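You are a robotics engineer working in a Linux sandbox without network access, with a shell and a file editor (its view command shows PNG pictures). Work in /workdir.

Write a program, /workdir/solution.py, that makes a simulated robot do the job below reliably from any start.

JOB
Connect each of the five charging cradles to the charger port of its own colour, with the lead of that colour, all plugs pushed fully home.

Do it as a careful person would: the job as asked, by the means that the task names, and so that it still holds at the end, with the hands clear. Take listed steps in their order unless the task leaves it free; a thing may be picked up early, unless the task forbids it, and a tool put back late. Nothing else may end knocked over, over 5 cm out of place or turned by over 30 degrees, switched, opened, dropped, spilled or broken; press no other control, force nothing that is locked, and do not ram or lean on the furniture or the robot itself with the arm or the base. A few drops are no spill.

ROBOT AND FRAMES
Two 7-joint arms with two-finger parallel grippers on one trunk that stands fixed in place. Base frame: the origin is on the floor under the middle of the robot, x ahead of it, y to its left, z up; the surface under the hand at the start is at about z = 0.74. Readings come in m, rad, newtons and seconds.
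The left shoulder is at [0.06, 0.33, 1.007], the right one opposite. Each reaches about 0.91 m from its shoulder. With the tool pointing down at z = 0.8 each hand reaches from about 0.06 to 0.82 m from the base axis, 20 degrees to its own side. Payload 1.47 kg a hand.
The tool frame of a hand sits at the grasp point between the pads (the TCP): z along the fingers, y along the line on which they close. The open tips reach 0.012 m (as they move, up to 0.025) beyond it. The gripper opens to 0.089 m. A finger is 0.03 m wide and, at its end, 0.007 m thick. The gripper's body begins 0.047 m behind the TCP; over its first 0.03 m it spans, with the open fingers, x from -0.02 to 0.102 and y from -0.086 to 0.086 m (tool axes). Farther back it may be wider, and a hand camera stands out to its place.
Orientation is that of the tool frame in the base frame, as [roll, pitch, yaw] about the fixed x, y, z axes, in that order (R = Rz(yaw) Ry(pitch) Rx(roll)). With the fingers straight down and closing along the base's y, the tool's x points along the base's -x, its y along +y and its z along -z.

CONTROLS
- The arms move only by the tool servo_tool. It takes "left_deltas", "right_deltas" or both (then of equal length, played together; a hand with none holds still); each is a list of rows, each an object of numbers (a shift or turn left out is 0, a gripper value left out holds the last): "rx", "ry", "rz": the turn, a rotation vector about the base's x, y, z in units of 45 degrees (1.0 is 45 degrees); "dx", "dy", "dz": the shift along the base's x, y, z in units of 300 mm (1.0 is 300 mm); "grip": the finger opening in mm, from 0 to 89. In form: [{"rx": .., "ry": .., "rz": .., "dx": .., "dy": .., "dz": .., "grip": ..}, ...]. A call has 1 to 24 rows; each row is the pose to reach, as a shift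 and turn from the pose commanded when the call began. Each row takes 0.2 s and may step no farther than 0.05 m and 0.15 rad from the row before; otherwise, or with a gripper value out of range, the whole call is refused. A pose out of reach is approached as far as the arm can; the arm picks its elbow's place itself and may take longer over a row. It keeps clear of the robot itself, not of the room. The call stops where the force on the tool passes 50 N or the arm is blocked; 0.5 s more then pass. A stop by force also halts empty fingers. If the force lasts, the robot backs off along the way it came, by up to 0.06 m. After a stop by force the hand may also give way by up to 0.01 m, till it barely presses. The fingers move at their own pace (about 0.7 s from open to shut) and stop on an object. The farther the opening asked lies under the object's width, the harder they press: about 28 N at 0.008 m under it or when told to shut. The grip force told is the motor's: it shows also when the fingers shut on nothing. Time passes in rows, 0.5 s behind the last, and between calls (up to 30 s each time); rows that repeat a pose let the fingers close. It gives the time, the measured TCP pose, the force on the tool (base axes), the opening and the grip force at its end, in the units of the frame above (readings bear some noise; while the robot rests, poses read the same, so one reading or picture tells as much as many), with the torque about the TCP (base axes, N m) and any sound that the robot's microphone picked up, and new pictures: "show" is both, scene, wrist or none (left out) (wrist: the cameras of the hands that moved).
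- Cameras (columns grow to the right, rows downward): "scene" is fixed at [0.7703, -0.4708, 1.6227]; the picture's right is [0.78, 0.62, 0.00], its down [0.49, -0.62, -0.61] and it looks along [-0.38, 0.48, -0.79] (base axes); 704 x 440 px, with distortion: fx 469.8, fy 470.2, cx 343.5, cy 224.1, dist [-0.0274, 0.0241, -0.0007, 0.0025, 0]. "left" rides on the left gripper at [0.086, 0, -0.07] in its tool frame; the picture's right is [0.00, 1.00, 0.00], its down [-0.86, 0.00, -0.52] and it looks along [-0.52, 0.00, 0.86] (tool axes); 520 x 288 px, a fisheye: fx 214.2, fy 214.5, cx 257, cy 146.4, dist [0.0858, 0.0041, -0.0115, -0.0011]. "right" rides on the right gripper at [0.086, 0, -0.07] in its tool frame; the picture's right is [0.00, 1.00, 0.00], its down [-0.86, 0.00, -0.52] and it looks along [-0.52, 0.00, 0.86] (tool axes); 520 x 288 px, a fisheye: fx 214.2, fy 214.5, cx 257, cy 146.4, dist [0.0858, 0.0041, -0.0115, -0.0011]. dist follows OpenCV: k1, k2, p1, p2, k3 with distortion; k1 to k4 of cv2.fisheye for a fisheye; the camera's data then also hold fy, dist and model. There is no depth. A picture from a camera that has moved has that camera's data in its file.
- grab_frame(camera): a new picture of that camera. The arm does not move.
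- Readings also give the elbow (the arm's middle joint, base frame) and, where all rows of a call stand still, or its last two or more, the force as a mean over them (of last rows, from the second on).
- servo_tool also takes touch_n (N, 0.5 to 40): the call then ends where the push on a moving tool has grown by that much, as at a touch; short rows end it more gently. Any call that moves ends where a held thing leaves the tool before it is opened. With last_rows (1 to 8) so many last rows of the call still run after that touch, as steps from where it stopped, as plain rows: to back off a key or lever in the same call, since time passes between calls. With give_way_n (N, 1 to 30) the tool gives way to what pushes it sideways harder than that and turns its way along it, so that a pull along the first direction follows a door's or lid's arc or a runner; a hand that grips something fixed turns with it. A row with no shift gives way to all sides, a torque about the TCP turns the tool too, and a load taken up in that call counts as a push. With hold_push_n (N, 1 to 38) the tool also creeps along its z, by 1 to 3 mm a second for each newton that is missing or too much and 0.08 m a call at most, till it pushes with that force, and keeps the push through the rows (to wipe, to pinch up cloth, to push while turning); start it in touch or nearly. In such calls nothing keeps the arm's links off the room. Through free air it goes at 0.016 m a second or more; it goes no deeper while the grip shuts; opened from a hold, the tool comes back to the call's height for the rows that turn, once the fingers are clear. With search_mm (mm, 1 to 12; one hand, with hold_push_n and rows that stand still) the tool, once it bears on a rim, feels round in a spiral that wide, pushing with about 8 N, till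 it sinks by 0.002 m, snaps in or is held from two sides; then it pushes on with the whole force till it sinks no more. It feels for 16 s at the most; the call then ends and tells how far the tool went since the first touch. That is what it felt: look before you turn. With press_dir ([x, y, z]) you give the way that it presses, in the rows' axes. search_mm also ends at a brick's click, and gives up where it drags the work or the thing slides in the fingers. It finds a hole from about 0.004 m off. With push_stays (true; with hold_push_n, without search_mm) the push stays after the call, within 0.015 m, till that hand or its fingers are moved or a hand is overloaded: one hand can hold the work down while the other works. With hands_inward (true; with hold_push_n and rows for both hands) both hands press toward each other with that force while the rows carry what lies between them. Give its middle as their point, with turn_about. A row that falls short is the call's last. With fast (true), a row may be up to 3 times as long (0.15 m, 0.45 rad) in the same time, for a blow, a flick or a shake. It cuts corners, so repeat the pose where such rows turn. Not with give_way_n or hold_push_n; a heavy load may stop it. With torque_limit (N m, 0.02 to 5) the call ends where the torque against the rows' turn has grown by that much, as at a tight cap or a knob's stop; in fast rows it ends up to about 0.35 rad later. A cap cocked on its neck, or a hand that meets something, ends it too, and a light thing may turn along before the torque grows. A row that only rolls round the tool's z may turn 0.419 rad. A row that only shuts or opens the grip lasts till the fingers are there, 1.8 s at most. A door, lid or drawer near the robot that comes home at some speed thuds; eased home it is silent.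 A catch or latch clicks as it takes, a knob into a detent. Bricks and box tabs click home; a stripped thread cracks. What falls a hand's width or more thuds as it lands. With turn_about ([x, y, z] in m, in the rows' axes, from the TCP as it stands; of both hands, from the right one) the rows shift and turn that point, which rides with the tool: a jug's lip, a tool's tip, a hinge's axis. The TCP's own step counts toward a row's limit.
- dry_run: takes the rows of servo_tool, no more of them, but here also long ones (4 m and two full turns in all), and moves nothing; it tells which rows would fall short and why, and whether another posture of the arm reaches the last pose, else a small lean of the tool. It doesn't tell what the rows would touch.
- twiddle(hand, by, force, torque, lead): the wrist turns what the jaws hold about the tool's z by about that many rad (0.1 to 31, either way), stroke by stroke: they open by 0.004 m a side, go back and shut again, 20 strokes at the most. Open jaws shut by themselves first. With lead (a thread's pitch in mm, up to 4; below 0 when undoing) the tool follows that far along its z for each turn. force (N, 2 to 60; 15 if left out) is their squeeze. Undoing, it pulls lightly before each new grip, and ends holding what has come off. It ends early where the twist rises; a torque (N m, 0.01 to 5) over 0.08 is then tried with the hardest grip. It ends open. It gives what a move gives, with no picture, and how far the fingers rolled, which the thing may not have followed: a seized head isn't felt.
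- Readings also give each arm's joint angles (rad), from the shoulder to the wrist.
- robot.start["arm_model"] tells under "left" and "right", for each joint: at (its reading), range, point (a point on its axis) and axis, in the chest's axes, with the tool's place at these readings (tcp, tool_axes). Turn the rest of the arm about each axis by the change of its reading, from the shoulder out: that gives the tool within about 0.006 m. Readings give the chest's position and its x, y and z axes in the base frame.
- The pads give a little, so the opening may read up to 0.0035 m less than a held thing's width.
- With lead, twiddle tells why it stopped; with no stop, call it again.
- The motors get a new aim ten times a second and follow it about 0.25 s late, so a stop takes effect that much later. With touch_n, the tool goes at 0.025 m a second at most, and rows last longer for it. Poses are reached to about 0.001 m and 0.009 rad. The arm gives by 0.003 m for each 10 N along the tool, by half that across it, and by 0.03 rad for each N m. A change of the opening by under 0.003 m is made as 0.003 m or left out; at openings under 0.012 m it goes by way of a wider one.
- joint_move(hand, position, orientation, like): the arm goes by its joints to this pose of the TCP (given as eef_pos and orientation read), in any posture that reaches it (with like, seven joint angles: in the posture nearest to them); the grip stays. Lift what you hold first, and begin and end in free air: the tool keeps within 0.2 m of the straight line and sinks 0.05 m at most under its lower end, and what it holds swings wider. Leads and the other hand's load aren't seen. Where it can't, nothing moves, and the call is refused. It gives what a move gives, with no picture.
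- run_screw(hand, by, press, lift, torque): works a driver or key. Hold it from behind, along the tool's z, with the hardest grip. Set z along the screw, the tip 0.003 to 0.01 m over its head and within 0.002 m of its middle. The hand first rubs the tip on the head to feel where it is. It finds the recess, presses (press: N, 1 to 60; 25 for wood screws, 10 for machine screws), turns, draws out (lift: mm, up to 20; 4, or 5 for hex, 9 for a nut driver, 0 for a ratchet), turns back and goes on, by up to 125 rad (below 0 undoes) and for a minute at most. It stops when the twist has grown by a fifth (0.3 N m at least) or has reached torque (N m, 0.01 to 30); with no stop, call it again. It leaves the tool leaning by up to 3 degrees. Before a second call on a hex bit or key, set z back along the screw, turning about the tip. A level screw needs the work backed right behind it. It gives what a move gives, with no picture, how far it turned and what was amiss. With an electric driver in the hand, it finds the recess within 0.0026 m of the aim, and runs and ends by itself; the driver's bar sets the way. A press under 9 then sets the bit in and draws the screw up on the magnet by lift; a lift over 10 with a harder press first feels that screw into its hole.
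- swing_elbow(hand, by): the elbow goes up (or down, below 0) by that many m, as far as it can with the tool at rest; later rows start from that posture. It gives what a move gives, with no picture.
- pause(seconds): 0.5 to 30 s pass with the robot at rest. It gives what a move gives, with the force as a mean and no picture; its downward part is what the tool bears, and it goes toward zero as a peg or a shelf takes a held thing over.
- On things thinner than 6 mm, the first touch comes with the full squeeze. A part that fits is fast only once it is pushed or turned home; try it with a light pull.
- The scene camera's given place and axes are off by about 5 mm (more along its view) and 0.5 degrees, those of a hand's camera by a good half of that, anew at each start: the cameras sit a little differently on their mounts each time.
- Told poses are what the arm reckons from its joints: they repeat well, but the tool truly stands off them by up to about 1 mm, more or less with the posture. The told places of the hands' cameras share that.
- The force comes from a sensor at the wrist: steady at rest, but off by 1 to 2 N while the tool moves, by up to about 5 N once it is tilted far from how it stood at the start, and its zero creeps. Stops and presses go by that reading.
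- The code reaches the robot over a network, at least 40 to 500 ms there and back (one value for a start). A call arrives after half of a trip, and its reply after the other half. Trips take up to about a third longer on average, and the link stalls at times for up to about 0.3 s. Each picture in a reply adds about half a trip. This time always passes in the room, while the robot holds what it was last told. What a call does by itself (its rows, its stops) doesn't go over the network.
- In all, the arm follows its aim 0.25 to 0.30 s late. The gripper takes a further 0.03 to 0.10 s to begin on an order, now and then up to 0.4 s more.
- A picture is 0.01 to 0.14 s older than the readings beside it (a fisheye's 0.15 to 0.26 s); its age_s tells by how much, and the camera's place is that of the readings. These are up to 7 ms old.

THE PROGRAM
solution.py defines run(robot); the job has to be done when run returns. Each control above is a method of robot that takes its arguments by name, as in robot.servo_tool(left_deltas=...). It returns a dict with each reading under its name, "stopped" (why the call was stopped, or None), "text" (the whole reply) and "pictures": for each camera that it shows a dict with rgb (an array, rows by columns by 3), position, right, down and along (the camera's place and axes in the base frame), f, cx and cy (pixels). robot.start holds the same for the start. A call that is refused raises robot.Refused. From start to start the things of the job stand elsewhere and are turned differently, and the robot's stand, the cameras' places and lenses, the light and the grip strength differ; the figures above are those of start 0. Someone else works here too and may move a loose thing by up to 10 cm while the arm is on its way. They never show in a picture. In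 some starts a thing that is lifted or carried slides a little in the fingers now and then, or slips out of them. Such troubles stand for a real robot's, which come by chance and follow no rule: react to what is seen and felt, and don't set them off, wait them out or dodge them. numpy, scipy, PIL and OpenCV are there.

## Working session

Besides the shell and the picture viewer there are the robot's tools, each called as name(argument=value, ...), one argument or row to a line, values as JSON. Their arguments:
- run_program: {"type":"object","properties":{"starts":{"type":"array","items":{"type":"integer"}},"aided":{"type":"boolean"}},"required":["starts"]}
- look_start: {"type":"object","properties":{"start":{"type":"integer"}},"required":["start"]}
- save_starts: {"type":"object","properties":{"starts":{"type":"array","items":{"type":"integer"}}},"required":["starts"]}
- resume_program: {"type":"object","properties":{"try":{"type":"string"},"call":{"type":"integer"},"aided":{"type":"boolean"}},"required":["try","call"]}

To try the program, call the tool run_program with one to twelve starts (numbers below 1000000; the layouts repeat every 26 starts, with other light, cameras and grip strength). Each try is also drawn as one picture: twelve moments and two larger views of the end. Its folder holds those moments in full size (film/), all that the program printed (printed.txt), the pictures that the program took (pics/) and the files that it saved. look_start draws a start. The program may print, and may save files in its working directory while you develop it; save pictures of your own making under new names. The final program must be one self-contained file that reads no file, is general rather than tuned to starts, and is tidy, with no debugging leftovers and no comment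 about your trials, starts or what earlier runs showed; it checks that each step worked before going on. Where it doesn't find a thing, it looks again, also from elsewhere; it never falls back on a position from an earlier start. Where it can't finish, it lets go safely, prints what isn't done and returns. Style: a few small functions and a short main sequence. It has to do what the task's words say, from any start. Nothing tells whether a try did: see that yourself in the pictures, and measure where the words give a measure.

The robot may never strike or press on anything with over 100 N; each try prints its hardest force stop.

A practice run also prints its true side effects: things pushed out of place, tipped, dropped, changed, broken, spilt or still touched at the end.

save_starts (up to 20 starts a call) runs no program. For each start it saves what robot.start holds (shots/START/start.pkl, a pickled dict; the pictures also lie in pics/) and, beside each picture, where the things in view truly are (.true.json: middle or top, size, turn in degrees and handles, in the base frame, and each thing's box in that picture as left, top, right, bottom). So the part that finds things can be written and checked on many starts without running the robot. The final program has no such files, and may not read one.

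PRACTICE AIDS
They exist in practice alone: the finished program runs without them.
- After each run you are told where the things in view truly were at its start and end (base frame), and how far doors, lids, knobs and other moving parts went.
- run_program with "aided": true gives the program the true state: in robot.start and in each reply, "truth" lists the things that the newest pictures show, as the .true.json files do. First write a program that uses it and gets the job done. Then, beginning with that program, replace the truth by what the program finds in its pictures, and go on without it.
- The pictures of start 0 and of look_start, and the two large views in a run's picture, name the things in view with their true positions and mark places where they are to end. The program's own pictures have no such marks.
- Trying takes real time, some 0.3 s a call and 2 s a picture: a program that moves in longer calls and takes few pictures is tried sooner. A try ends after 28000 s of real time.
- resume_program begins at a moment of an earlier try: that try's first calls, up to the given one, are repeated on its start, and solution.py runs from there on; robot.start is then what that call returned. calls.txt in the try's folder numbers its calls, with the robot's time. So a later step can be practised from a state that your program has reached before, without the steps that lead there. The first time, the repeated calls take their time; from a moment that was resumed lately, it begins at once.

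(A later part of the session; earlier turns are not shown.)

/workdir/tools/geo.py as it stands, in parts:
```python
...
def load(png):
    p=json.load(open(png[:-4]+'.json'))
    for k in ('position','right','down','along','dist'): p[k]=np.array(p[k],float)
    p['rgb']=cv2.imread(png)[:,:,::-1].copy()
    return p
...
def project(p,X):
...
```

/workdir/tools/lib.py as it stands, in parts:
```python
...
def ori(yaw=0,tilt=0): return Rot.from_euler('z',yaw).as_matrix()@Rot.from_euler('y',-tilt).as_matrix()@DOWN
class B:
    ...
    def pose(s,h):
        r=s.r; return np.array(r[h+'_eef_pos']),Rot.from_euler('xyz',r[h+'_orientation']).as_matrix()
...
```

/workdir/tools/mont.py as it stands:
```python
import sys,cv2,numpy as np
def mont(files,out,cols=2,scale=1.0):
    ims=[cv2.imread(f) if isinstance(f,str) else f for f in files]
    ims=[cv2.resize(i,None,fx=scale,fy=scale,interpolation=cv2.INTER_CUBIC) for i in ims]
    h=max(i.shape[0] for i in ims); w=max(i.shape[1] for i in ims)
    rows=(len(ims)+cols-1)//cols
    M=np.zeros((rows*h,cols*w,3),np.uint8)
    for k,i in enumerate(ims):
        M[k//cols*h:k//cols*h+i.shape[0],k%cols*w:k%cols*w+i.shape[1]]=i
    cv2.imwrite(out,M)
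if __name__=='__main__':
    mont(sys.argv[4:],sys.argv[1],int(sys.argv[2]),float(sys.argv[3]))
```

```bash
cd /workdir; d=$(ls -d runs/* | tail -1); cat $d/printed.txt | cut -c1-220
```

```text
   goal [ 0.35 -0.45  0.95]
REL [-0.0973 -0.3308 -0.0888] {} right -> [0.3497, -0.4499, 0.9498] [3.138, 0.208, 3.141] F [-0.3, -0.4, 0.0] T [0.08, -0.05, 0.0] w 0.0887 0.2 None 2.4 wall 0.8 []
   goal [0.5  0.2  0.85]
REL [ 0.0524 -0.0409 -0.1605] {} left -> [0.5002, 0.1999, 0.851] [3.14, 0.208, -3.138] F [0.5, -0.5, 0.5] T [0.06, 0.06, 0.02] w 0.0887 0.1 None 3.9 wall 0.5 []
0.4 -0.25 [(-96, 'row 13: joint 7 at its end (1 is at the shoulder);'), 'every row is in reach'] 0.1
0.4 -0.15 [(-96, 'row 13: joint 7 at its end (1 is at the shoulder);'), 'every row is in reach'] 0.1
0.4 -0.08 [(-96, 'row 13: joint 7 at its end (1 is at the shoulder);'), 'every row is in reach'] 0.1
0.4 0 [(-96, 'row 13: joint 7 at its end (1 is at the shoulder);'), 'every row is in reach'] 0.1
0.4 0.1 [(-88, 'row 12: joint 7 at its end (1 is at the shoulder);'), 'every row is in reach'] 0.1
0.4 0.2 [(-72, 'row 10: joint 7 at its end (1 is at the shoulder);'), 'every row is in reach'] 0.1
0.4 0.3 [(-56, 'row 8: joint 7 at its end (1 is at the shoulder); '), 'every row is in reach'] 0.1
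0.4 0.4 [(-40, 'row 6: joint 7 at its end (1 is at the shoulder); '), 'every row is in reach'] 0.1
0.4 0.5 [(-24, 'row 4: joint 7 at its end (1 is at the shoulder); '), 'every row is in reach'] 0.1
0.5 -0.25 [(-80, 'row 11: joint 7 at its end (1 is at the shoulder);'), (40, 'row 6: the arm is stretched; short by 0.001 m and ')] 0.5
0.5 -0.15 [(-88, 'row 12: joint 7 at its end (1 is at the shoulder);'), 'every row is in reach'] 0.1
0.5 -0.08 [(-88, 'row 12: joint 7 at its end (1 is at the shoulder);'), 'every row is in reach'] 0.1
0.5 0 [(-80, 'row 11: joint 7 at its end (1 is at the shoulder);'), 'every row is in reach'] 0.1
0.5 0.1 [(-72, 'row 10: joint 7 at its end (1 is at the shoulder);'), 'every row is in reach'] 0.1
0.5 0.2 [(-64, 'row 9: joint 7 at its end (1 is at the shoulder); '), 'every row is in reach'] 0.1
0.5 0.3 [(-56, 'row 8: joint 7 at its end (1 is at the shoulder); '), 'every row is in reach'] 0.1
0.5 0.4 [(-40, 'row 6: joint 7 at its end (1 is at the shoulder); '), 'every row is in reach'] 0.1
0.5 0.5 [(-24, 'row 4: joint 7 at its end (1 is at the shoulder); '), 'every row is in reach'] 0.1
0.6 -0.25 [(0, 'row 1: the arm is stretched; short by 0.039 m and '), (0, 'row 1: the arm is stretched; short by 0.039 m and ')] 0.5
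0.6 -0.15 [(-72, 'row 10: joint 7 at its end (1 is at the shoulder);'), (56, 'row 8: the arm is stretched; short by 0.001 m and ')] 0.5
0.6 -0.08 [(-72, 'row 10: joint 7 at its end (1 is at the shoulder);'), (120, 'row 16: the arm is stretched; short by 0.001 m and')] 1.0
0.6 0 [(-72, 'row 10: joint 7 at its end (1 is at the shoulder);'), 'every row is in reach'] 0.1
0.6 0.1 [(-64, 'row 9: joint 7 at its end (1 is at the shoulder); '), 'every row is in reach'] 0.1
0.6 0.2 [(-56, 'row 8: joint 7 at its end (1 is at the shoulder); '), 'every row is in reach'] 0.1
0.6 0.3 [(-48, 'row 7: joint 7 at its end (1 is at the shoulder); '), 'every row is in reach'] 0.1
0.6 0.4 [(-40, 'row 6: joint 7 at its end (1 is at the shoulder); '), 'every row is in reach'] 0.1
0.6 0.5 [(-24, 'row 4: joint 7 at its end (1 is at the shoulder); '), 'every row is in reach'] 0.2
0.7 -0.25 [(0, 'row 1: the arm is stretched; short by 0.112 m and '), (0, 'row 1: the arm is stretched; short by 0.112 m and ')] 0.4
0.7 -0.15 [(0, 'row 1: the arm is stretched; short by 0.039 m and '), (0, 'row 1: the arm is stretched; short by 0.039 m and ')] 0.4
0.7 -0.08 [(-56, 'row 8: joint 7 at its end (1 is at the shoulder); '), (24, 'row 4: the arm is stretched; short by 0.002 m and ')] 0.5
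0.7 0 [(-56, 'row 8: joint 7 at its end (1 is at the shoulder); '), (72, 'row 10: the arm is stretched; short by 0.002 m and')] 0.4
0.7 0.1 [(-56, 'row 8: joint 7 at its end (1 is at the shoulder); '), (136, 'row 18: the arm is stretched; short by 0.001 m and')] 0.6
0.7 0.2 [(-48, 'row 7: joint 7 at its end (1 is at the shoulder); '), 'every row is in reach'] 0.1
0.7 0.3 [(-40, 'row 6: joint 7 at its end (1 is at the shoulder); '), 'every row is in reach'] 0.1
0.7 0.4 [(-32, 'row 5: joint 7 at its end (1 is at the shoulder); '), 'every row is in reach'] 0.1
0.7 0.5 [(-24, 'row 4: joint 7 at its end (1 is at the shoulder); '), 'every row is in reach'] 0.1
```

```bash
cd /workdir; cat > solution.py <<'E'
import sys; sys.path.insert(0,'/workdir/tools')
from lib import *
import pickle
def run(robot):
    b=B(robot); out=[]
    def both(x,y,z,tilt,grip):
        D={}
        for h,s in (('left',1),('right',-1)):
            p0,R0=b.pose(h); D[h]=(np.array([x,s*y,z])-p0,Rot.from_matrix(ori(0,np.radians(tilt))@R0.T).as_rotvec())
        n=int(max(max(np.ceil(np.linalg.norm(d)/0.045),np.ceil(np.linalg.norm(w)/0.14)) for d,w in D.values()))
        kw={h+'_deltas':[dict(zip(('dx','dy','dz','rx','ry','rz','grip'),map(float,np.r_[d*min(i,n)/n/0.3,w*min(i,n)/n/(np.pi/4),grip]))) for i in range(1,n+6)] for h,(d,w) in D.items()}
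        b.r=robot.servo_tool(**kw,show='wrist'); out.append(b.r)
    both(0.5,0.14,0.88,35,89)
    both(0.5,0.31,0.88,35,24)
    both(0.53,0.31,0.90,0,24)
    both(0.53,0.14,0.90,0,89)
    pickle.dump(out,open('survey.pkl','wb'))
E
```

```text
(no output)
```

run_program(
  starts=[0,1,2,3,4,5,6,7,8],
)

```text
start 0: the program ran to its end; ended at 13 s after 4 calls; force stops 0; side effects: none; picture: runs/007_start0/film.png
truly, at the start (base frame, m): red lead middle [0.391, 0.233, 0.744]; red plug middle [0.507, 0.182, 0.746], turned -125.0 degrees; red plug middle [0.478, 0.143, 0.746], turned -124.0 degrees; blue lead middle [0.447, -0.294, 0.742]; blue plug middle [0.549, -0.221, 0.746], turned -65.0 degrees; blue plug middle [0.569, -0.265, 0.746], turned -65.0 degrees; green lead middle [0.435, 0.146, 0.743]; green plug middle [0.56, 0.125, 0.746], turned -109.0 degrees; green plug middle [0.54, 0.083, 0.746], turned -112.0 degrees; yellow lead middle [0.372, 0.307, 0.743]; yellow plug middle [0.472, 0.385, 0.746], turned -62.0 degrees; yellow plug middle [0.492, 0.341, 0.746], turned -65.0 degrees; black lead middle [0.474, 0.069, 0.743]; black plug middle [0.589, 0.021, 0.746], turned -122.0 degrees; black plug middle [0.563, -0.02, 0.746], turned -123.0 degrees; electric corkscrew middle [0.756, 0.21, 0.824], turned -90.0 degrees
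truly, at the end (base frame, m): red lead middle [0.391, 0.233, 0.744]; red plug middle [0.507, 0.182, 0.746], turned -125.0 degrees; red plug middle [0.478, 0.143, 0.746], turned -124.0 degrees; blue lead middle [0.447, -0.294, 0.742]; blue plug middle [0.549, -0.221, 0.746], turned -65.0 degrees; blue plug middle [0.569, -0.265, 0.746], turned -65.0 degrees; green lead middle [0.435, 0.146, 0.743]; green plug middle [0.56, 0.125, 0.746], turned -109.0 degrees; green plug middle [0.54, 0.083, 0.746], turned -112.0 degrees; yellow lead middle [0.372, 0.307, 0.743]; yellow plug middle [0.472, 0.385, 0.746], turned -62.0 degrees; yellow plug middle [0.492, 0.341, 0.746], turned -65.0 degrees; black lead middle [0.474, 0.069, 0.743]; black plug middle [0.589, 0.021, 0.746], turned -122.0 degrees; black plug middle [0.563, -0.02, 0.746], turned -123.0 degrees; candle lighter middle [0.756, -0.11, 0.832], turned -90.0 degrees

start 1: the program ran to its end; ended at 13 s after 4 calls; force stops 0; side effects: none; picture: runs/007_start1/film.png
truly, at the start (base frame, m): red lead middle [0.329, 0.044, 0.742]; red plug middle [0.454, 0.059, 0.746], turned -94.0 degrees; red plug middle [0.45, 0.011, 0.746], turned -94.0 degrees; blue lead middle [0.345, -0.292, 0.742]; blue plug middle [0.458, -0.237, 0.746], turned -75.0 degrees; blue plug middle [0.47, -0.284, 0.746], turned -75.0 degrees; green lead middle [0.424, -0.01, 0.743]; green plug middle [0.517, -0.01, 0.746], turned -65.0 degrees; green plug middle [0.538, -0.053, 0.746], turned -65.0 degrees; yellow lead middle [0.45, 0.189, 0.742]; yellow plug middle [0.554, 0.26, 0.746], turned -67.0 degrees; yellow plug middle [0.573, 0.216, 0.746], turned -67.0 degrees; black lead middle [0.335, -0.12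, 0.742]; black plug middle [0.458, -0.099, 0.746], turned -91.0 degrees; black plug middle [0.457, -0.147, 0.746], turned -91.0 degrees; electric corkscrew middle [0.706, 0.16, 0.824], turned -90.0 degrees
truly, at the end (base frame, m): red lead middle [0.329, 0.044, 0.742]; red plug middle [0.454, 0.059, 0.746], turned -94.0 degrees; red plug middle [0.45, 0.011, 0.746], turned -94.0 degrees; blue lead middle [0.345, -0.292, 0.742]; blue plug middle [0.458, -0.237, 0.746], turned -75.0 degrees; blue plug middle [0.47, -0.284, 0.746], turned -75.0 degrees; green lead middle [0.424, -0.01, 0.743]; green plug middle [0.517, -0.01, 0.746], turned -65.0 degrees; green plug middle [0.538, -0.053, 0.746], turned -65.0 degrees; yellow lead middle [0.45, 0.189, 0.742]; yellow plug middle [0.554, 0.26, 0.746], turned -67.0 degrees; yellow plug middle [0.573, 0.216, 0.746], turned -67.0 degrees; black lead middle [0.335, -0.12, 0.742]; black plug middle [0.458, -0.099, 0.746], turned -91.0 degrees; black plug middle [0.457, -0.147, 0.746], turned -91.0 degrees; electric corkscrew middle [0.706, 0.16, 0.824], turned -90.0 degrees

start 2: the program ran to its end; ended at 14 s after 4 calls; force stops 0; side effects: none; picture: runs/007_start2/film.png
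truly, at the start (base frame, m): red lead middle [0.546, 0.199, 0.742]; red plug middle [0.669, 0.224, 0.746], turned -90.0 degrees; red plug middle [0.67, 0.176, 0.746], turned -90.0 degrees; blue lead middle [0.515, -0.33, 0.742]; blue plug middle [0.616, -0.256, 0.746], turned -65.0 degrees; blue plug middle [0.637, -0.299, 0.746], turned -65.0 degrees; green lead middle [0.485, 0.024, 0.743]; green plug middle [0.609, 0.067, 0.746], turned -79.0 degrees; green plug middle [0.601, 0.027, 0.746], turned -81.0 degrees; yellow lead middle [0.488, 0.392, 0.742]; yellow plug middle [0.612, 0.415, 0.746], turned -91.0 degrees; yellow plug middle [0.611, 0.367, 0.746], turned -91.0 degrees; black lead middle [0.504, -0.029, 0.743]; black plug middle [0.624, -0.085, 0.746], turned -122.0 degrees; black plug middle [0.583, -0.117, 0.746], turned -118.0 degrees; candle lighter middle [0.806, -0.11, 0.832], turned -90.0 degrees
truly, at the end (base frame, m): red lead middle [0.546, 0.199, 0.742]; red plug middle [0.669, 0.224, 0.746], turned -90.0 degrees; red plug middle [0.67, 0.176, 0.746], turned -90.0 degrees; blue lead middle [0.515, -0.33, 0.742]; blue plug middle [0.616, -0.256, 0.746], turned -65.0 degrees; blue plug middle [0.637, -0.299, 0.746], turned -65.0 degrees; green lead middle [0.485, 0.024, 0.743]; green plug middle [0.609, 0.067, 0.746], turned -79.0 degrees; green plug middle [0.601, 0.027, 0.746], turned -81.0 degrees; yellow lead middle [0.488, 0.392, 0.742]; yellow plug middle [0.612, 0.415, 0.746], turned -91.0 degrees; yellow plug middle [0.611, 0.367, 0.746], turned -91.0 degrees; black lead middle [0.504, -0.029, 0.743]; black plug middle [0.624, -0.085, 0.746], turned -122.0 degrees; black plug middle [0.583, -0.117, 0.746], turned -118.0 degrees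; candle lighter middle [0.806, -0.11, 0.832], turned -90.0 degrees

start 3: the program ran to its end; ended at 11 s after 4 calls; force stops 0; side effects: none; picture: runs/007_start3/film.png
truly, at the start (base frame, m): red lead middle [0.487, 0.16, 0.742]; red plug middle [0.606, 0.202, 0.746], turned -82.0 degrees; red plug middle [0.612, 0.154, 0.746], turned -82.0 degrees; blue lead middle [0.37, -0.234, 0.743]; blue plug middle [0.489, -0.221, 0.746], turned -103.0 degrees; blue plug middle [0.494, -0.264, 0.746], turned -89.0 degrees; green lead middle [0.427, 0.038, 0.742]; green plug middle [0.545, 0.081, 0.746], turned -81.0 degrees; green plug middle [0.552, 0.033, 0.746], turned -81.0 degrees; yellow lead middle [0.392, 0.341, 0.742]; yellow plug middle [0.513, 0.309, 0.746], turned -116.0 degrees; yellow plug middle [0.493, 0.266, 0.746], turned -116.0 degrees; black lead middle [0.49, -0.208, 0.742]; black plug middle [0.592, -0.141, 0.746], turned -75.0 degrees; black plug middle [0.616, -0.184, 0.746], turned -66.0 degrees; nutmeg grinder middle [0.756, 0.305, 0.818], turned -90.0 degrees
truly, at the end (base frame, m): red lead middle [0.487, 0.16, 0.742]; red plug middle [0.606, 0.202, 0.746], turned -82.0 degrees; red plug middle [0.612, 0.154, 0.746], turned -82.0 degrees; blue lead middle [0.37, -0.234, 0.743]; blue plug middle [0.489, -0.221, 0.746], turned -103.0 degrees; blue plug middle [0.494, -0.264, 0.746], turned -89.0 degrees; green lead middle [0.427, 0.038, 0.742]; green plug middle [0.545, 0.081, 0.746], turned -81.0 degrees; green plug middle [0.552, 0.033, 0.746], turned -81.0 degrees; yellow lead middle [0.392, 0.341, 0.742]; yellow plug middle [0.513, 0.309, 0.746], turned -116.0 degrees; yellow plug middle [0.493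, 0.266, 0.746], turned -116.0 degrees; black lead middle [0.49, -0.208, 0.742]; black plug middle [0.592, -0.141, 0.746], turned -75.0 degrees; black plug middle [0.616, -0.184, 0.746], turned -66.0 degrees; candle lighter middle [0.756, -0.11, 0.832], turned -90.0 degrees

start 4: the program ran to its end; ended at 12 s after 4 calls; force stops 0; side effects: none; picture: runs/007_start4/film.png
truly, at the start (base frame, m): red lead middle [0.419, 0.093, 0.742]; red plug middle [0.541, 0.064, 0.746], turned -115.0 degrees; red plug middle [0.521, 0.02, 0.746], turned -115.0 degrees; blue lead middle [0.508, -0.378, 0.742]; blue plug middle [0.63, -0.41, 0.746], turned -116.0 degrees; blue plug middle [0.609, -0.454, 0.746], turned -116.0 degrees; green lead middle [0.424, -0.02, 0.742]; green plug middle [0.539, -0.069, 0.746], turned -124.0 degrees; green plug middle [0.513, -0.109, 0.746], turned -124.0 degrees; yellow lead middle [0.383, 0.221, 0.742]; yellow plug middle [0.497, 0.273, 0.746], turned -76.0 degrees; yellow plug middle [0.509, 0.227, 0.746], turned -76.0 degrees; black lead middle [0.318, -0.196, 0.742]; black plug middle [0.417, -0.119, 0.746], turned -63.0 degrees; black plug middle [0.438, -0.162, 0.746], turned -63.0 degrees; candle lighter middle [0.706, -0.21, 0.832], turned -90.0 degrees
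truly, at the end (base frame, m): red lead middle [0.419, 0.093, 0.742]; red plug middle [0.541, 0.064, 0.746], turned -115.0 degrees; red plug middle [0.521, 0.02, 0.746], turned -115.0 degrees; blue lead middle [0.508, -0.378, 0.742]; blue plug middle [0.63, -0.41, 0.746], turned -116.0 degrees; blue plug middle [0.609, -0.454, 0.746], turned -116.0 degrees; green lead middle [0.424, -0.02, 0.742]; green plug middle [0.539, -0.069, 0.746], turned -124.0 degrees; green plug middle [0.513, -0.109, 0.746], turned -124.0 degrees; yellow lead middle [0.383, 0.221, 0.742]; yellow plug middle [0.497, 0.273, 0.746], turned -76.0 degrees; yellow plug middle [0.509, 0.227, 0.746], turned -76.0 degrees; black lead middle [0.318, -0.196, 0.742]; black plug middle [0.417, -0.119, 0.746], turned -63.0 degrees; black plug middle [0.438, -0.162, 0.746], turned -63.0 degrees; electric corkscrew middle [0.706, 0.11, 0.824], turned -90.0 degrees

start 5: the program ran to its end; ended at 12 s after 4 calls; force stops 0; side effects: none; picture: runs/007_start5/film.png
truly, at the start (base frame, m): red lead middle [0.431, 0.277, 0.742]; red plug middle [0.55, 0.24, 0.746], turned -121.0 degrees; red plug middle [0.528, 0.199, 0.746], turned -112.0 degrees; blue lead middle [0.429, -0.336, 0.742]; blue plug middle [0.541, -0.278, 0.746], turned -73.0 degrees; blue plug middle [0.554, -0.324, 0.746], turned -73.0 degrees; green lead middle [0.493, 0.116, 0.742]; green plug middle [0.609, 0.163, 0.746], turned -79.0 degrees; green plug middle [0.618, 0.116, 0.746], turned -79.0 degrees; yellow lead middle [0.446, 0.324, 0.744]; yellow plug middle [0.574, 0.357, 0.746], turned -75.0 degrees; yellow plug middle [0.56, 0.313, 0.746], turned -75.0 degrees; black lead middle [0.482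, -0.177, 0.742]; black plug middle [0.596, -0.125, 0.746], turned -76.0 degrees; black plug middle [0.607, -0.171, 0.746], turned -76.0 degrees
truly, at the end (base frame, m): red lead middle [0.431, 0.277, 0.742]; red plug middle [0.55, 0.24, 0.746], turned -121.0 degrees; red plug middle [0.528, 0.199, 0.746], turned -112.0 degrees; blue lead middle [0.429, -0.336, 0.742]; blue plug middle [0.541, -0.278, 0.746], turned -73.0 degrees; blue plug middle [0.554, -0.324, 0.746], turned -73.0 degrees; green lead middle [0.493, 0.116, 0.742]; green plug middle [0.609, 0.163, 0.746], turned -79.0 degrees; green plug middle [0.618, 0.116, 0.746], turned -79.0 degrees; yellow lead middle [0.446, 0.324, 0.744]; yellow plug middle [0.574, 0.357, 0.746], turned -75.0 degrees; yellow plug middle [0.56, 0.313, 0.746], turned -75.0 degrees; black lead middle [0.482, -0.177, 0.742]; black plug middle [0.596, -0.125, 0.746], turned -76.0 degrees; black plug middle [0.607, -0.171, 0.746], turned -76.0 degrees; candle lighter middle [0.756, -0.11, 0.832], turned -90.0 degrees

start 6: the program ran to its end; ended at 12 s after 4 calls; force stops 0; side effects: none; picture: runs/007_start6/film.png
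truly, at the start (base frame, m): red lead middle [0.422, 0.244, 0.742]; red plug middle [0.547, 0.26, 0.746], turned -94.0 degrees; red plug middle [0.544, 0.212, 0.746], turned -94.0 degrees; blue lead middle [0.539, -0.198, 0.742]; blue plug middle [0.655, -0.245, 0.746], turned -123.0 degrees; blue plug middle [0.629, -0.286, 0.746], turned -123.0 degrees; green lead middle [0.461, 0.083, 0.742]; green plug middle [0.586, 0.073, 0.746], turned -105.0 degrees; green plug middle [0.573, 0.027, 0.746], turned -105.0 degrees; yellow lead middle [0.35, 0.377, 0.741]; yellow plug middle [0.476, 0.378, 0.746], turned -101.0 degrees; yellow plug middle [0.467, 0.331, 0.746], turned -101.0 degrees; black lead middle [0.455, -0.011, 0.742]; black plug middle [0.573, -0.051, 0.746], turned -120.0 degrees; black plug middle [0.549, -0.093, 0.746], turned -120.0 degrees; nutmeg grinder middle [0.756, 0.355, 0.818], turned -90.0 degrees
truly, at the end (base frame, m): red lead middle [0.422, 0.244, 0.742]; red plug middle [0.547, 0.26, 0.746], turned -94.0 degrees; red plug middle [0.544, 0.212, 0.746], turned -94.0 degrees; blue lead middle [0.539, -0.198, 0.742]; blue plug middle [0.655, -0.245, 0.746], turned -123.0 degrees; blue plug middle [0.629, -0.286, 0.746], turned -123.0 degrees; green lead middle [0.461, 0.083, 0.742]; green plug middle [0.586, 0.073, 0.746], turned -105.0 degrees; green plug middle [0.573, 0.027, 0.746], turned -105.0 degrees; yellow lead middle [0.35, 0.377, 0.741]; yellow plug middle [0.476, 0.378, 0.746], turned -101.0 degrees; yellow plug middle [0.467, 0.331, 0.746], turned -101.0 degrees; black lead middle [0.455, -0.011, 0.742]; black plug middle [0.573, -0.051, 0.746], turned -120.0 degrees; black plug middle [0.549, -0.093, 0.746], turned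 -120.0 degrees; honey stirrer middle [0.756, -0.155, 0.831], turned -90.0 degrees

start 7: the program ran to its end; ended at 13 s after 4 calls; force stops 0; side effects: none; picture: runs/007_start7/film.png
truly, at the start (base frame, m): red lead middle [0.526, 0.052, 0.742]; red plug middle [0.651, 0.047, 0.746], turned -103.0 degrees; red plug middle [0.64, 0.0, 0.746], turned -103.0 degrees; blue lead middle [0.506, -0.311, 0.742]; blue plug middle [0.632, -0.32, 0.746], turned -105.0 degrees; blue plug middle [0.619, -0.366, 0.746], turned -105.0 degrees; green lead middle [0.519, -0.095, 0.742]; green plug middle [0.634, -0.144, 0.746], turned -124.0 degrees; green plug middle [0.607, -0.184, 0.746], turned -124.0 degrees; yellow lead middle [0.382, 0.167, 0.74]; yellow plug middle [0.503, 0.2, 0.746], turned -86.0 degrees; yellow plug middle [0.506, 0.152, 0.746], turned -86.0 degrees; black lead middle [0.511, -0.243, 0.742]; black plug middle [0.636, -0.234, 0.746], turned -97.0 degrees; black plug middle [0.631, -0.282, 0.746], turned -97.0 degrees
truly, at the end (base frame, m): red lead middle [0.526, 0.052, 0.742]; red plug middle [0.651, 0.047, 0.746], turned -103.0 degrees; red plug middle [0.64, 0.0, 0.746], turned -103.0 degrees; blue lead middle [0.506, -0.311, 0.742]; blue plug middle [0.632, -0.32, 0.746], turned -105.0 degrees; blue plug middle [0.619, -0.366, 0.746], turned -105.0 degrees; green lead middle [0.519, -0.095, 0.742]; green plug middle [0.634, -0.144, 0.746], turned -124.0 degrees; green plug middle [0.607, -0.184, 0.746], turned -124.0 degrees; yellow lead middle [0.382, 0.167, 0.74]; yellow plug middle [0.503, 0.2, 0.746], turned -86.0 degrees; yellow plug middle [0.506, 0.152, 0.746], turned -86.0 degrees; black lead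 middle [0.511, -0.243, 0.742]; black plug middle [0.636, -0.234, 0.746], turned -97.0 degrees; black plug middle [0.631, -0.282, 0.746], turned -97.0 degrees; nutmeg grinder middle [0.806, 0.155, 0.818], turned -90.0 degrees

start 8: the program ran to its end; ended at 11 s after 4 calls; force stops 0; side effects: none; picture: runs/007_start8/film.png
truly, at the start (base frame, m): red lead middle [0.474, 0.177, 0.744]; red plug middle [0.599, 0.166, 0.746], turned -107.0 degrees; red plug middle [0.586, 0.119, 0.746], turned -103.0 degrees; blue lead middle [0.524, -0.241, 0.743]; blue plug middle [0.641, -0.29, 0.746], turned -123.0 degrees; blue plug middle [0.612, -0.328, 0.746], turned -123.0 degrees; green lead middle [0.501, 0.073, 0.742]; green plug middle [0.625, 0.059, 0.746], turned -108.0 degrees; green plug middle [0.611, 0.013, 0.746], turned -108.0 degrees; yellow lead middle [0.44, 0.207, 0.744]; yellow plug middle [0.518, 0.304, 0.746], turned -51.0 degrees; yellow plug middle [0.549, 0.268, 0.746], turned -51.0 degrees; black lead middle [0.482, -0.143, 0.743]; black plug middle [0.567, -0.052, 0.746], turned -53.0 degrees; black plug middle [0.596, -0.091, 0.746], turned -53.0 degrees; candle lighter middle [0.806, -0.16, 0.832], turned -90.0 degrees
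truly, at the end (base frame, m): red lead middle [0.474, 0.177, 0.744]; red plug middle [0.599, 0.166, 0.746], turned -107.0 degrees; red plug middle [0.586, 0.119, 0.746], turned -103.0 degrees; blue lead middle [0.524, -0.241, 0.743]; blue plug middle [0.641, -0.29, 0.746], turned -123.0 degrees; blue plug middle [0.612, -0.328, 0.746], turned -123.0 degrees; green lead middle [0.501, 0.073, 0.742]; green plug middle [0.625, 0.059, 0.746], turned -108.0 degrees; green plug middle [0.611, 0.013, 0.746], turned -108.0 degrees; yellow lead middle [0.44, 0.207, 0.744]; yellow plug middle [0.518, 0.304, 0.746], turned -51.0 degrees; yellow plug middle [0.549, 0.268, 0.746], turned -51.0 degrees; black lead middle [0.482, -0.143, 0.743]; black plug middle [0.567, -0.052, 0.746], turned -53.0 degrees; black plug middle [0.596, -0.091, 0.746], turned -53.0 degrees; electric corkscrew middle [0.806, 0.16, 0.824], turned -90.0 degrees
```

```bash
cd /workdir; ls runs/007_start1/pics | grep png | tr '\n' ' '; python3 - <<'E'
import sys; sys.path.insert(0,'tools')
from geo import *
from mont import mont
o=[]
for s in (1,6):
    S=pickle.load(open(f'runs/007_start{s}/survey.pkl','rb'))
    for h in ('right','left'):
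        for r in S: o.append(r['pictures'][h]['rgb'][:,:,::-1])
mont(o,'v/a.png',4,0.96)
o=[]
for s in (0,2,5):
    S=pickle.load(open(f'runs/007_start{s}/survey.pkl','rb'))
    for k in (2,3):
        im=S[k]['pictures']['left']['rgb'][150:260,130:390,::-1]
        o.append((255*(im/255.)**0.7).astype(np.uint8))
mont(o,'v/b.png',2,3.8)
for s in range(9):
    S=pickle.load(open(f'runs/007_start{s}/survey.pkl','rb'))
    for h in ('left','right'):
        p=S[0]['pictures'][h]; print(s,h,p['f'],p['fy'],p['cx'],p['cy'],p['dist'],p['age_s'],[r[h+'_width'] for r in S], np.round((p['position']-S[0][h+'_eef_pos'])@__import__('scipy.spatial.transform').spatial.transform.Rotation.from_euler('xyz',S[0][h+'_orientation']).as_matrix(),4))
E
```

```text
000_left.png 000_right.png 000_scene.png 001_left.png 001_right.png 002_left.png 002_right.png 004_left.png 004_right.png 005_left.png 005_right.png 0 left 214.2 214.5 257.0 146.4 [ 0.0858  0.0041 -0.0115 -0.0011] 0.204 [0.0887, 0.0235, 0.0235, 0.0884] [ 0.0864 -0.0007 -0.0696]
0 right 214.2 214.5 257.0 146.4 [ 0.0858  0.0041 -0.0115 -0.0011] 0.215 [0.0887, 0.0235, 0.0235, 0.0884] [ 0.0864 -0.0004 -0.0696]
1 left 214.2 214.5 257.0 146.4 [ 0.0858  0.0041 -0.0115 -0.0011] 0.203 [0.0887, 0.0236, 0.0236, 0.0887] [ 0.0856 -0.0002 -0.0693]
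1 right 214.2 214.5 257.0 146.4 [ 0.0858  0.0041 -0.0115 -0.0011] 0.179 [0.0887, 0.0236, 0.0236, 0.0884] [ 0.0862 -0.0003 -0.0692]
2 left 214.2 214.5 257.0 146.4 [ 0.0858  0.0041 -0.0115 -0.0011] 0.185 [0.0889, 0.0236, 0.0236, 0.0885] [ 0.0867 -0.0009 -0.07  ]
2 right 214.2 214.5 257.0 146.4 [ 0.0858  0.0041 -0.0115 -0.0011] 0.193 [0.0889, 0.0236, 0.0236, 0.0885] [ 0.0866 -0.0004 -0.0698]
3 left 214.2 214.5 257.0 146.4 [ 0.0858  0.0041 -0.0115 -0.0011] 0.224 [0.0888, 0.0237, 0.0237, 0.0883] [ 0.086  -0.0004 -0.0694]
3 right 214.2 214.5 257.0 146.4 [ 0.0858  0.0041 -0.0115 -0.0011] 0.179 [0.0888, 0.0237, 0.0237, 0.0883] [ 0.0866 -0.0004 -0.0695]
4 left 214.2 214.5 257.0 146.4 [ 0.0858  0.0041 -0.0115 -0.0011] 0.172 [0.0887, 0.0236, 0.0236, 0.0883] [ 0.0863  0.001  -0.0697]
4 right 214.2 214.5 257.0 146.4 [ 0.0858  0.0041 -0.0115 -0.0011] 0.237 [0.0887, 0.0236, 0.0236, 0.0887] [ 0.0864  0.0004 -0.0694]
5 left 214.2 214.5 257.0 146.4 [ 0.0858  0.0041 -0.0115 -0.0011] 0.214 [0.0887, 0.0235, 0.0235, 0.0884] [ 0.0861 -0.0003 -0.0695]
5 right 214.2 214.5 257.0 146.4 [ 0.0858  0.0041 -0.0115 -0.0011] 0.212 [0.0887, 0.0245, 0.0245, 0.0887] [ 0.0863 -0.0001 -0.0693]
6 left 214.2 214.5 257.0 146.4 [ 0.0858  0.0041 -0.0115 -0.0011] 0.191 [0.0887, 0.0235, 0.0235, 0.0884] [ 0.0858 -0.0003 -0.0689]
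6 right 214.2 214.5 257.0 146.4 [ 0.0858  0.0041 -0.0115 -0.0011] 0.209 [0.0887, 0.0235, 0.0235, 0.0884] [ 0.0861 -0.0004 -0.0696]
7 left 214.2 214.5 257.0 146.4 [ 0.0858  0.0041 -0.0115 -0.0011] 0.211 [0.0888, 0.0237, 0.0237, 0.0884] [ 0.086   0.0002 -0.0694]
7 right 214.2 214.5 257.0 146.4 [ 0.0858  0.0041 -0.0115 -0.0011] 0.227 [0.0888, 0.0237, 0.0237, 0.0888] [ 0.0858 -0.     -0.0695]
8 left 214.2 214.5 257.0 146.4 [ 0.0858  0.0041 -0.0115 -0.0011] 0.193 [0.0889, 0.0238, 0.0238, 0.0889] [ 0.0866 -0.0008 -0.0701]
8 right 214.2 214.5 257.0 146.4 [ 0.0858  0.0041 -0.0115 -0.0011] 0.252 [0.0889, 0.0238, 0.0238, 0.0889] [ 0.0866 -0.0008 -0.07  ]
```

View /workdir/v/a.png

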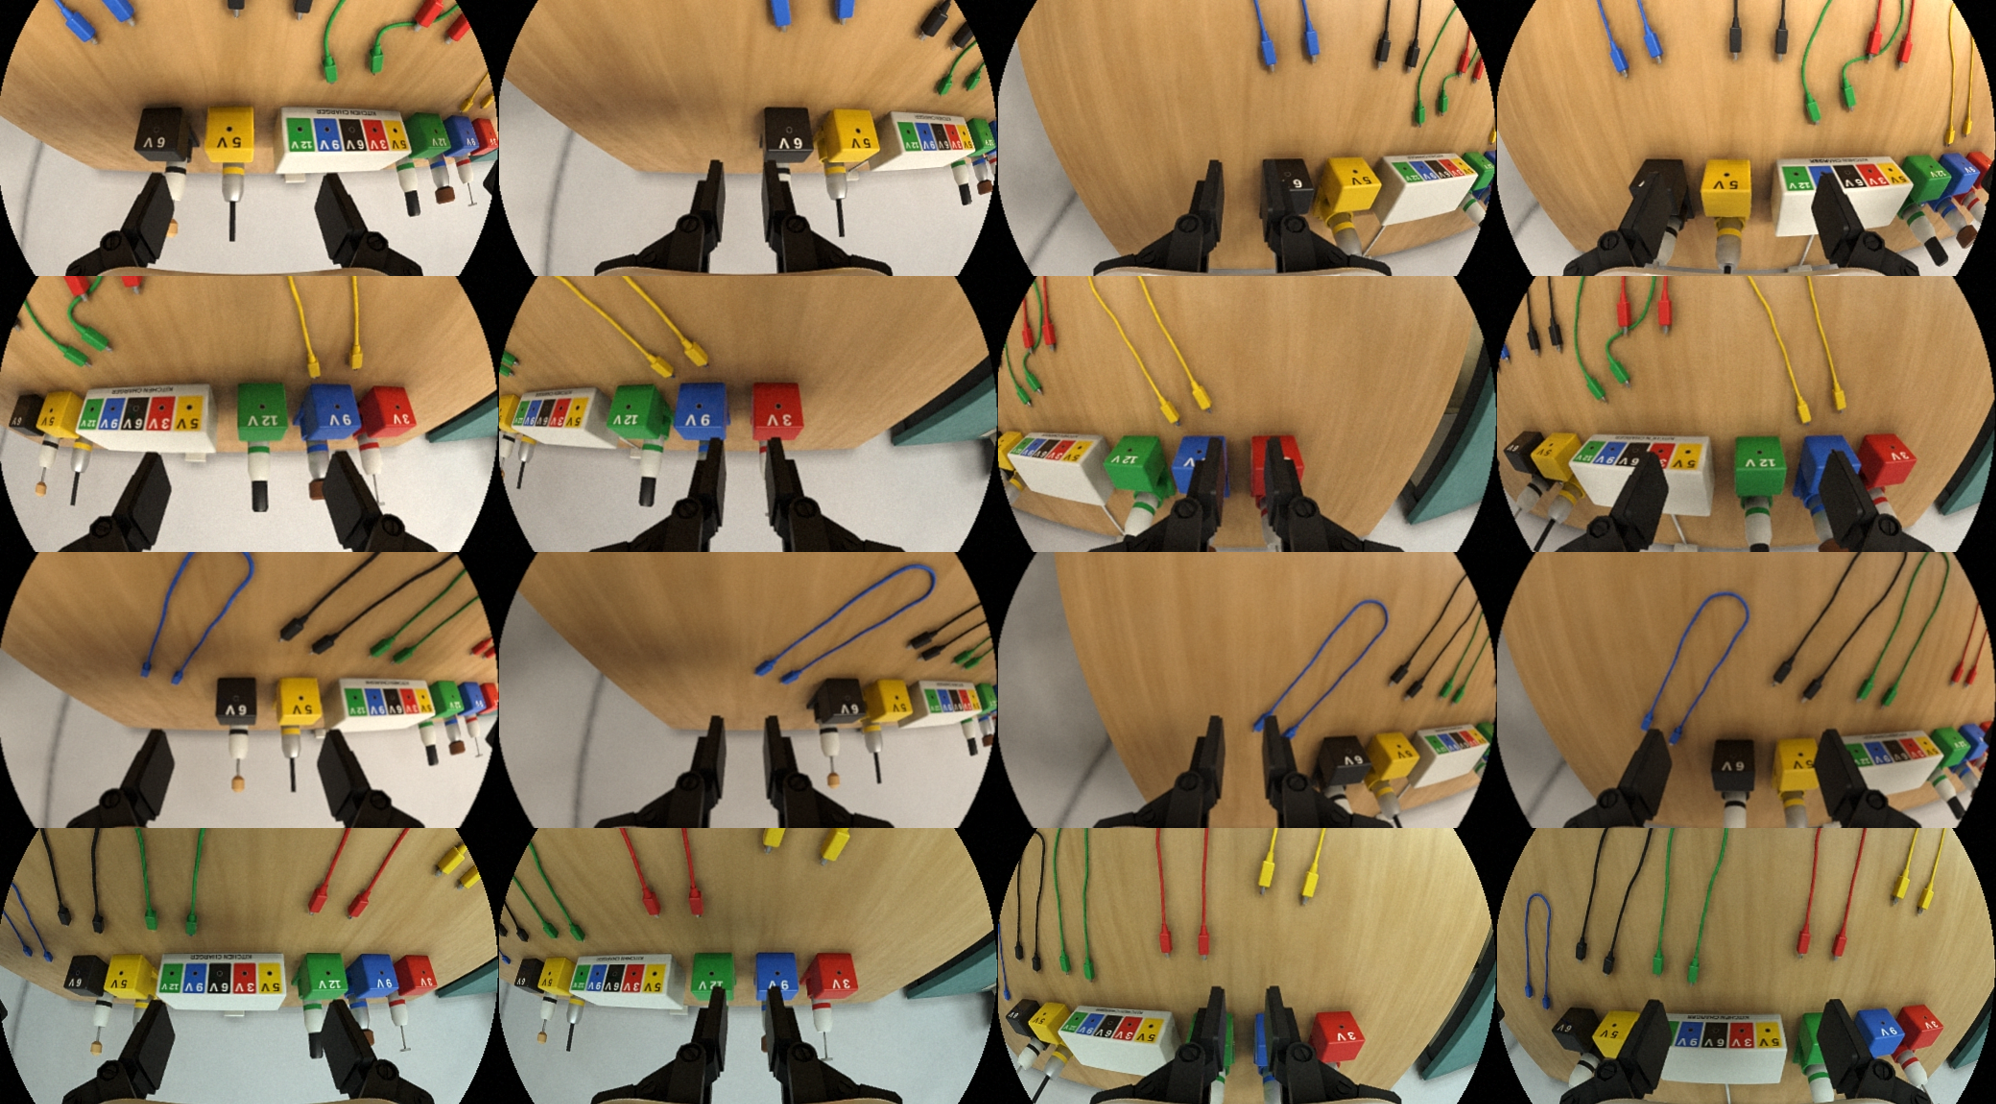

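View /workdir/v/b.png

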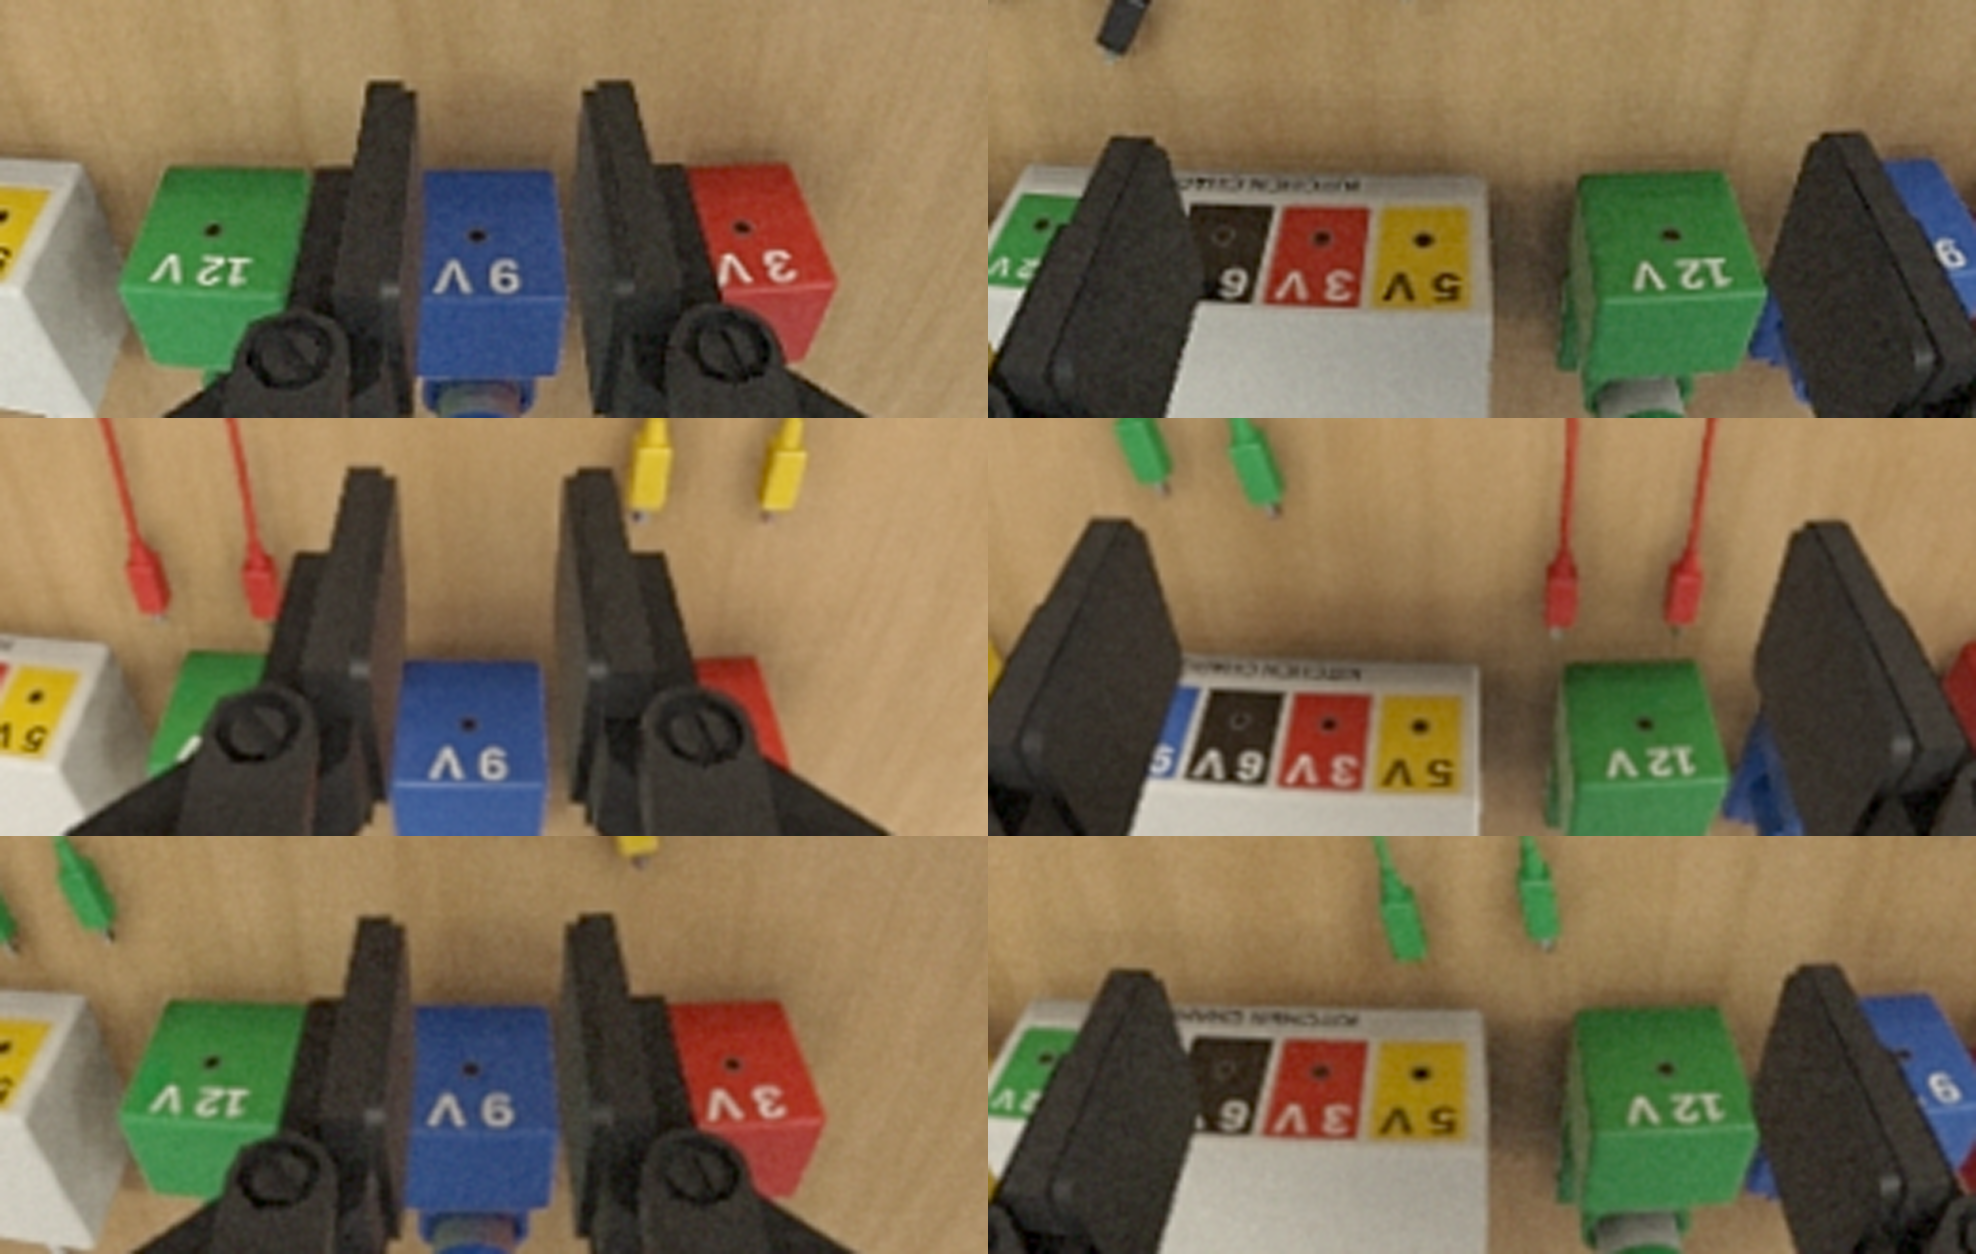

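```bash
cd /workdir; cat > tools/colstat.py <<'E'
import sys; sys.path.insert(0,'tools')
from geo import *
import collections
S=collections.defaultdict(list); W=[]
def truth(s):
    th={}
    for c in ('scene','left','right'):
        for t in json.load(open(f'shots/{s}/pics/000_{c}.true.json'))['things']: th[(t['name'],tuple(t['centre']))]=t
    return [t for t in th.values() if 'plug' in t['name']]
def pics(s):
    st=pickle.load(open(f'shots/{s}/start.pkl','rb'))
    o=[st['pictures'][h] for h in ('left','right')]
    if s<9: o+=[r['pictures'][h] for r in pickle.load(open(f'runs/007_start{s}/survey.pkl','rb')) for h in ('left','right')]
    return o
if __name__=='__main__':
  for s in range(26):
    for p in pics(s):
        im=cv2.GaussianBlur(p['rgb'].astype(np.float32),(0,0),0.7)
        G=np.stack(np.broadcast_arrays(np.arange(0.38,0.6,0.004)[:,None],np.arange(-0.4,0.45,0.004)[None],0.74),-1)
        uv=project(p,G).reshape(-1,2); ok=(uv[:,0]>40)&(uv[:,0]<480)&(uv[:,1]>0)&(uv[:,1]<155)
        px=im[uv[ok,1].astype(int),uv[ok,0].astype(int)]; wood=np.median(px,0); W.append(wood)
        f=lambda c:(np.log((c[...,0]+4)/(wood[0]+4))-np.log((c[...,1]+4)/(wood[1]+4)),np.log((c[...,2]+4)/(wood[2]+4))-np.log((c[...,1]+4)/(wood[1]+4)),np.log((c.max(-1)+4)/(wood.max()+4)))
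        S['wood']+=list(np.array(f(px[::40])).T)
        for t in truth(s):
            X=np.array(t['centre'])+[0,0,0.003]; u=project(p,X)
            if 60<u[0]<460 and 3<u[1]<155 and np.linalg.norm(X-p['position'])<0.36: S[t['name']].append(f(im[int(round(u[1])),int(round(u[0]))]))
  print(np.percentile(W,[0,50,100],axis=0))
  for k,v in S.items(): print(k,len(v)); print(np.round(np.percentile(v,[1,5,50,95,99] if k!='wood' else [5,8,50,92,95],axis=0).T,2))
  im=np.full((900,1000,3),255,np.uint8); col=dict(wood=(150,150,150),red=(0,0,255),green=(0,200,0),blue=(255,0,0),yellow=(0,200,220),black=(0,0,0))
  for k,v in S.items():
    for a,b,l in v: cv2.circle(im,(int(500+a*250),int(450-b*250)),2,col[k.split()[0]],-1)
  cv2.imwrite('v/a.png',im)
E
python3 tools/colstat.py
```

```text
[[113.78883362  82.77613831  48.38102341]
 [151.27947998 112.59467697  66.87381744]
 [213.15481567 161.46386719  97.2179718 ]]
wood 22861
[[-0.07 -0.04 -0.    0.03  0.04]
 [-0.11 -0.06  0.    0.07  0.1 ]
 [-0.35 -0.25 -0.    0.1   0.12]]
red plug 58
[[ 0.46  0.56  1.05  1.2   1.24]
 [ 0.06  0.08  0.31  0.36  0.38]
 [-0.23 -0.14  0.07  0.21  0.27]]
green plug 68
[[-1.38 -1.36 -1.17 -0.45 -0.28]
 [-0.43 -0.39 -0.29 -0.15 -0.08]
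 [-1.02 -0.63 -0.26 -0.15 -0.1 ]]
black plug 56
[[-0.27 -0.24 -0.18 -0.05 -0.02]
 [ 0.12  0.14  0.38  0.45  0.47]
 [-1.81 -1.72 -1.35 -0.88 -0.68]]
blue plug 51
[[-0.94 -0.91 -0.82 -0.56 -0.36]
 [ 0.88  1.03  1.13  1.17  1.18]
 [-0.67 -0.53 -0.12  0.07  0.11]]
yellow plug 65
[[-0.09 -0.08 -0.06 -0.03 -0.02]
 [-1.38 -1.35 -1.16 -0.86 -0.41]
 [ 0.1   0.14  0.25  0.36  0.38]]
```

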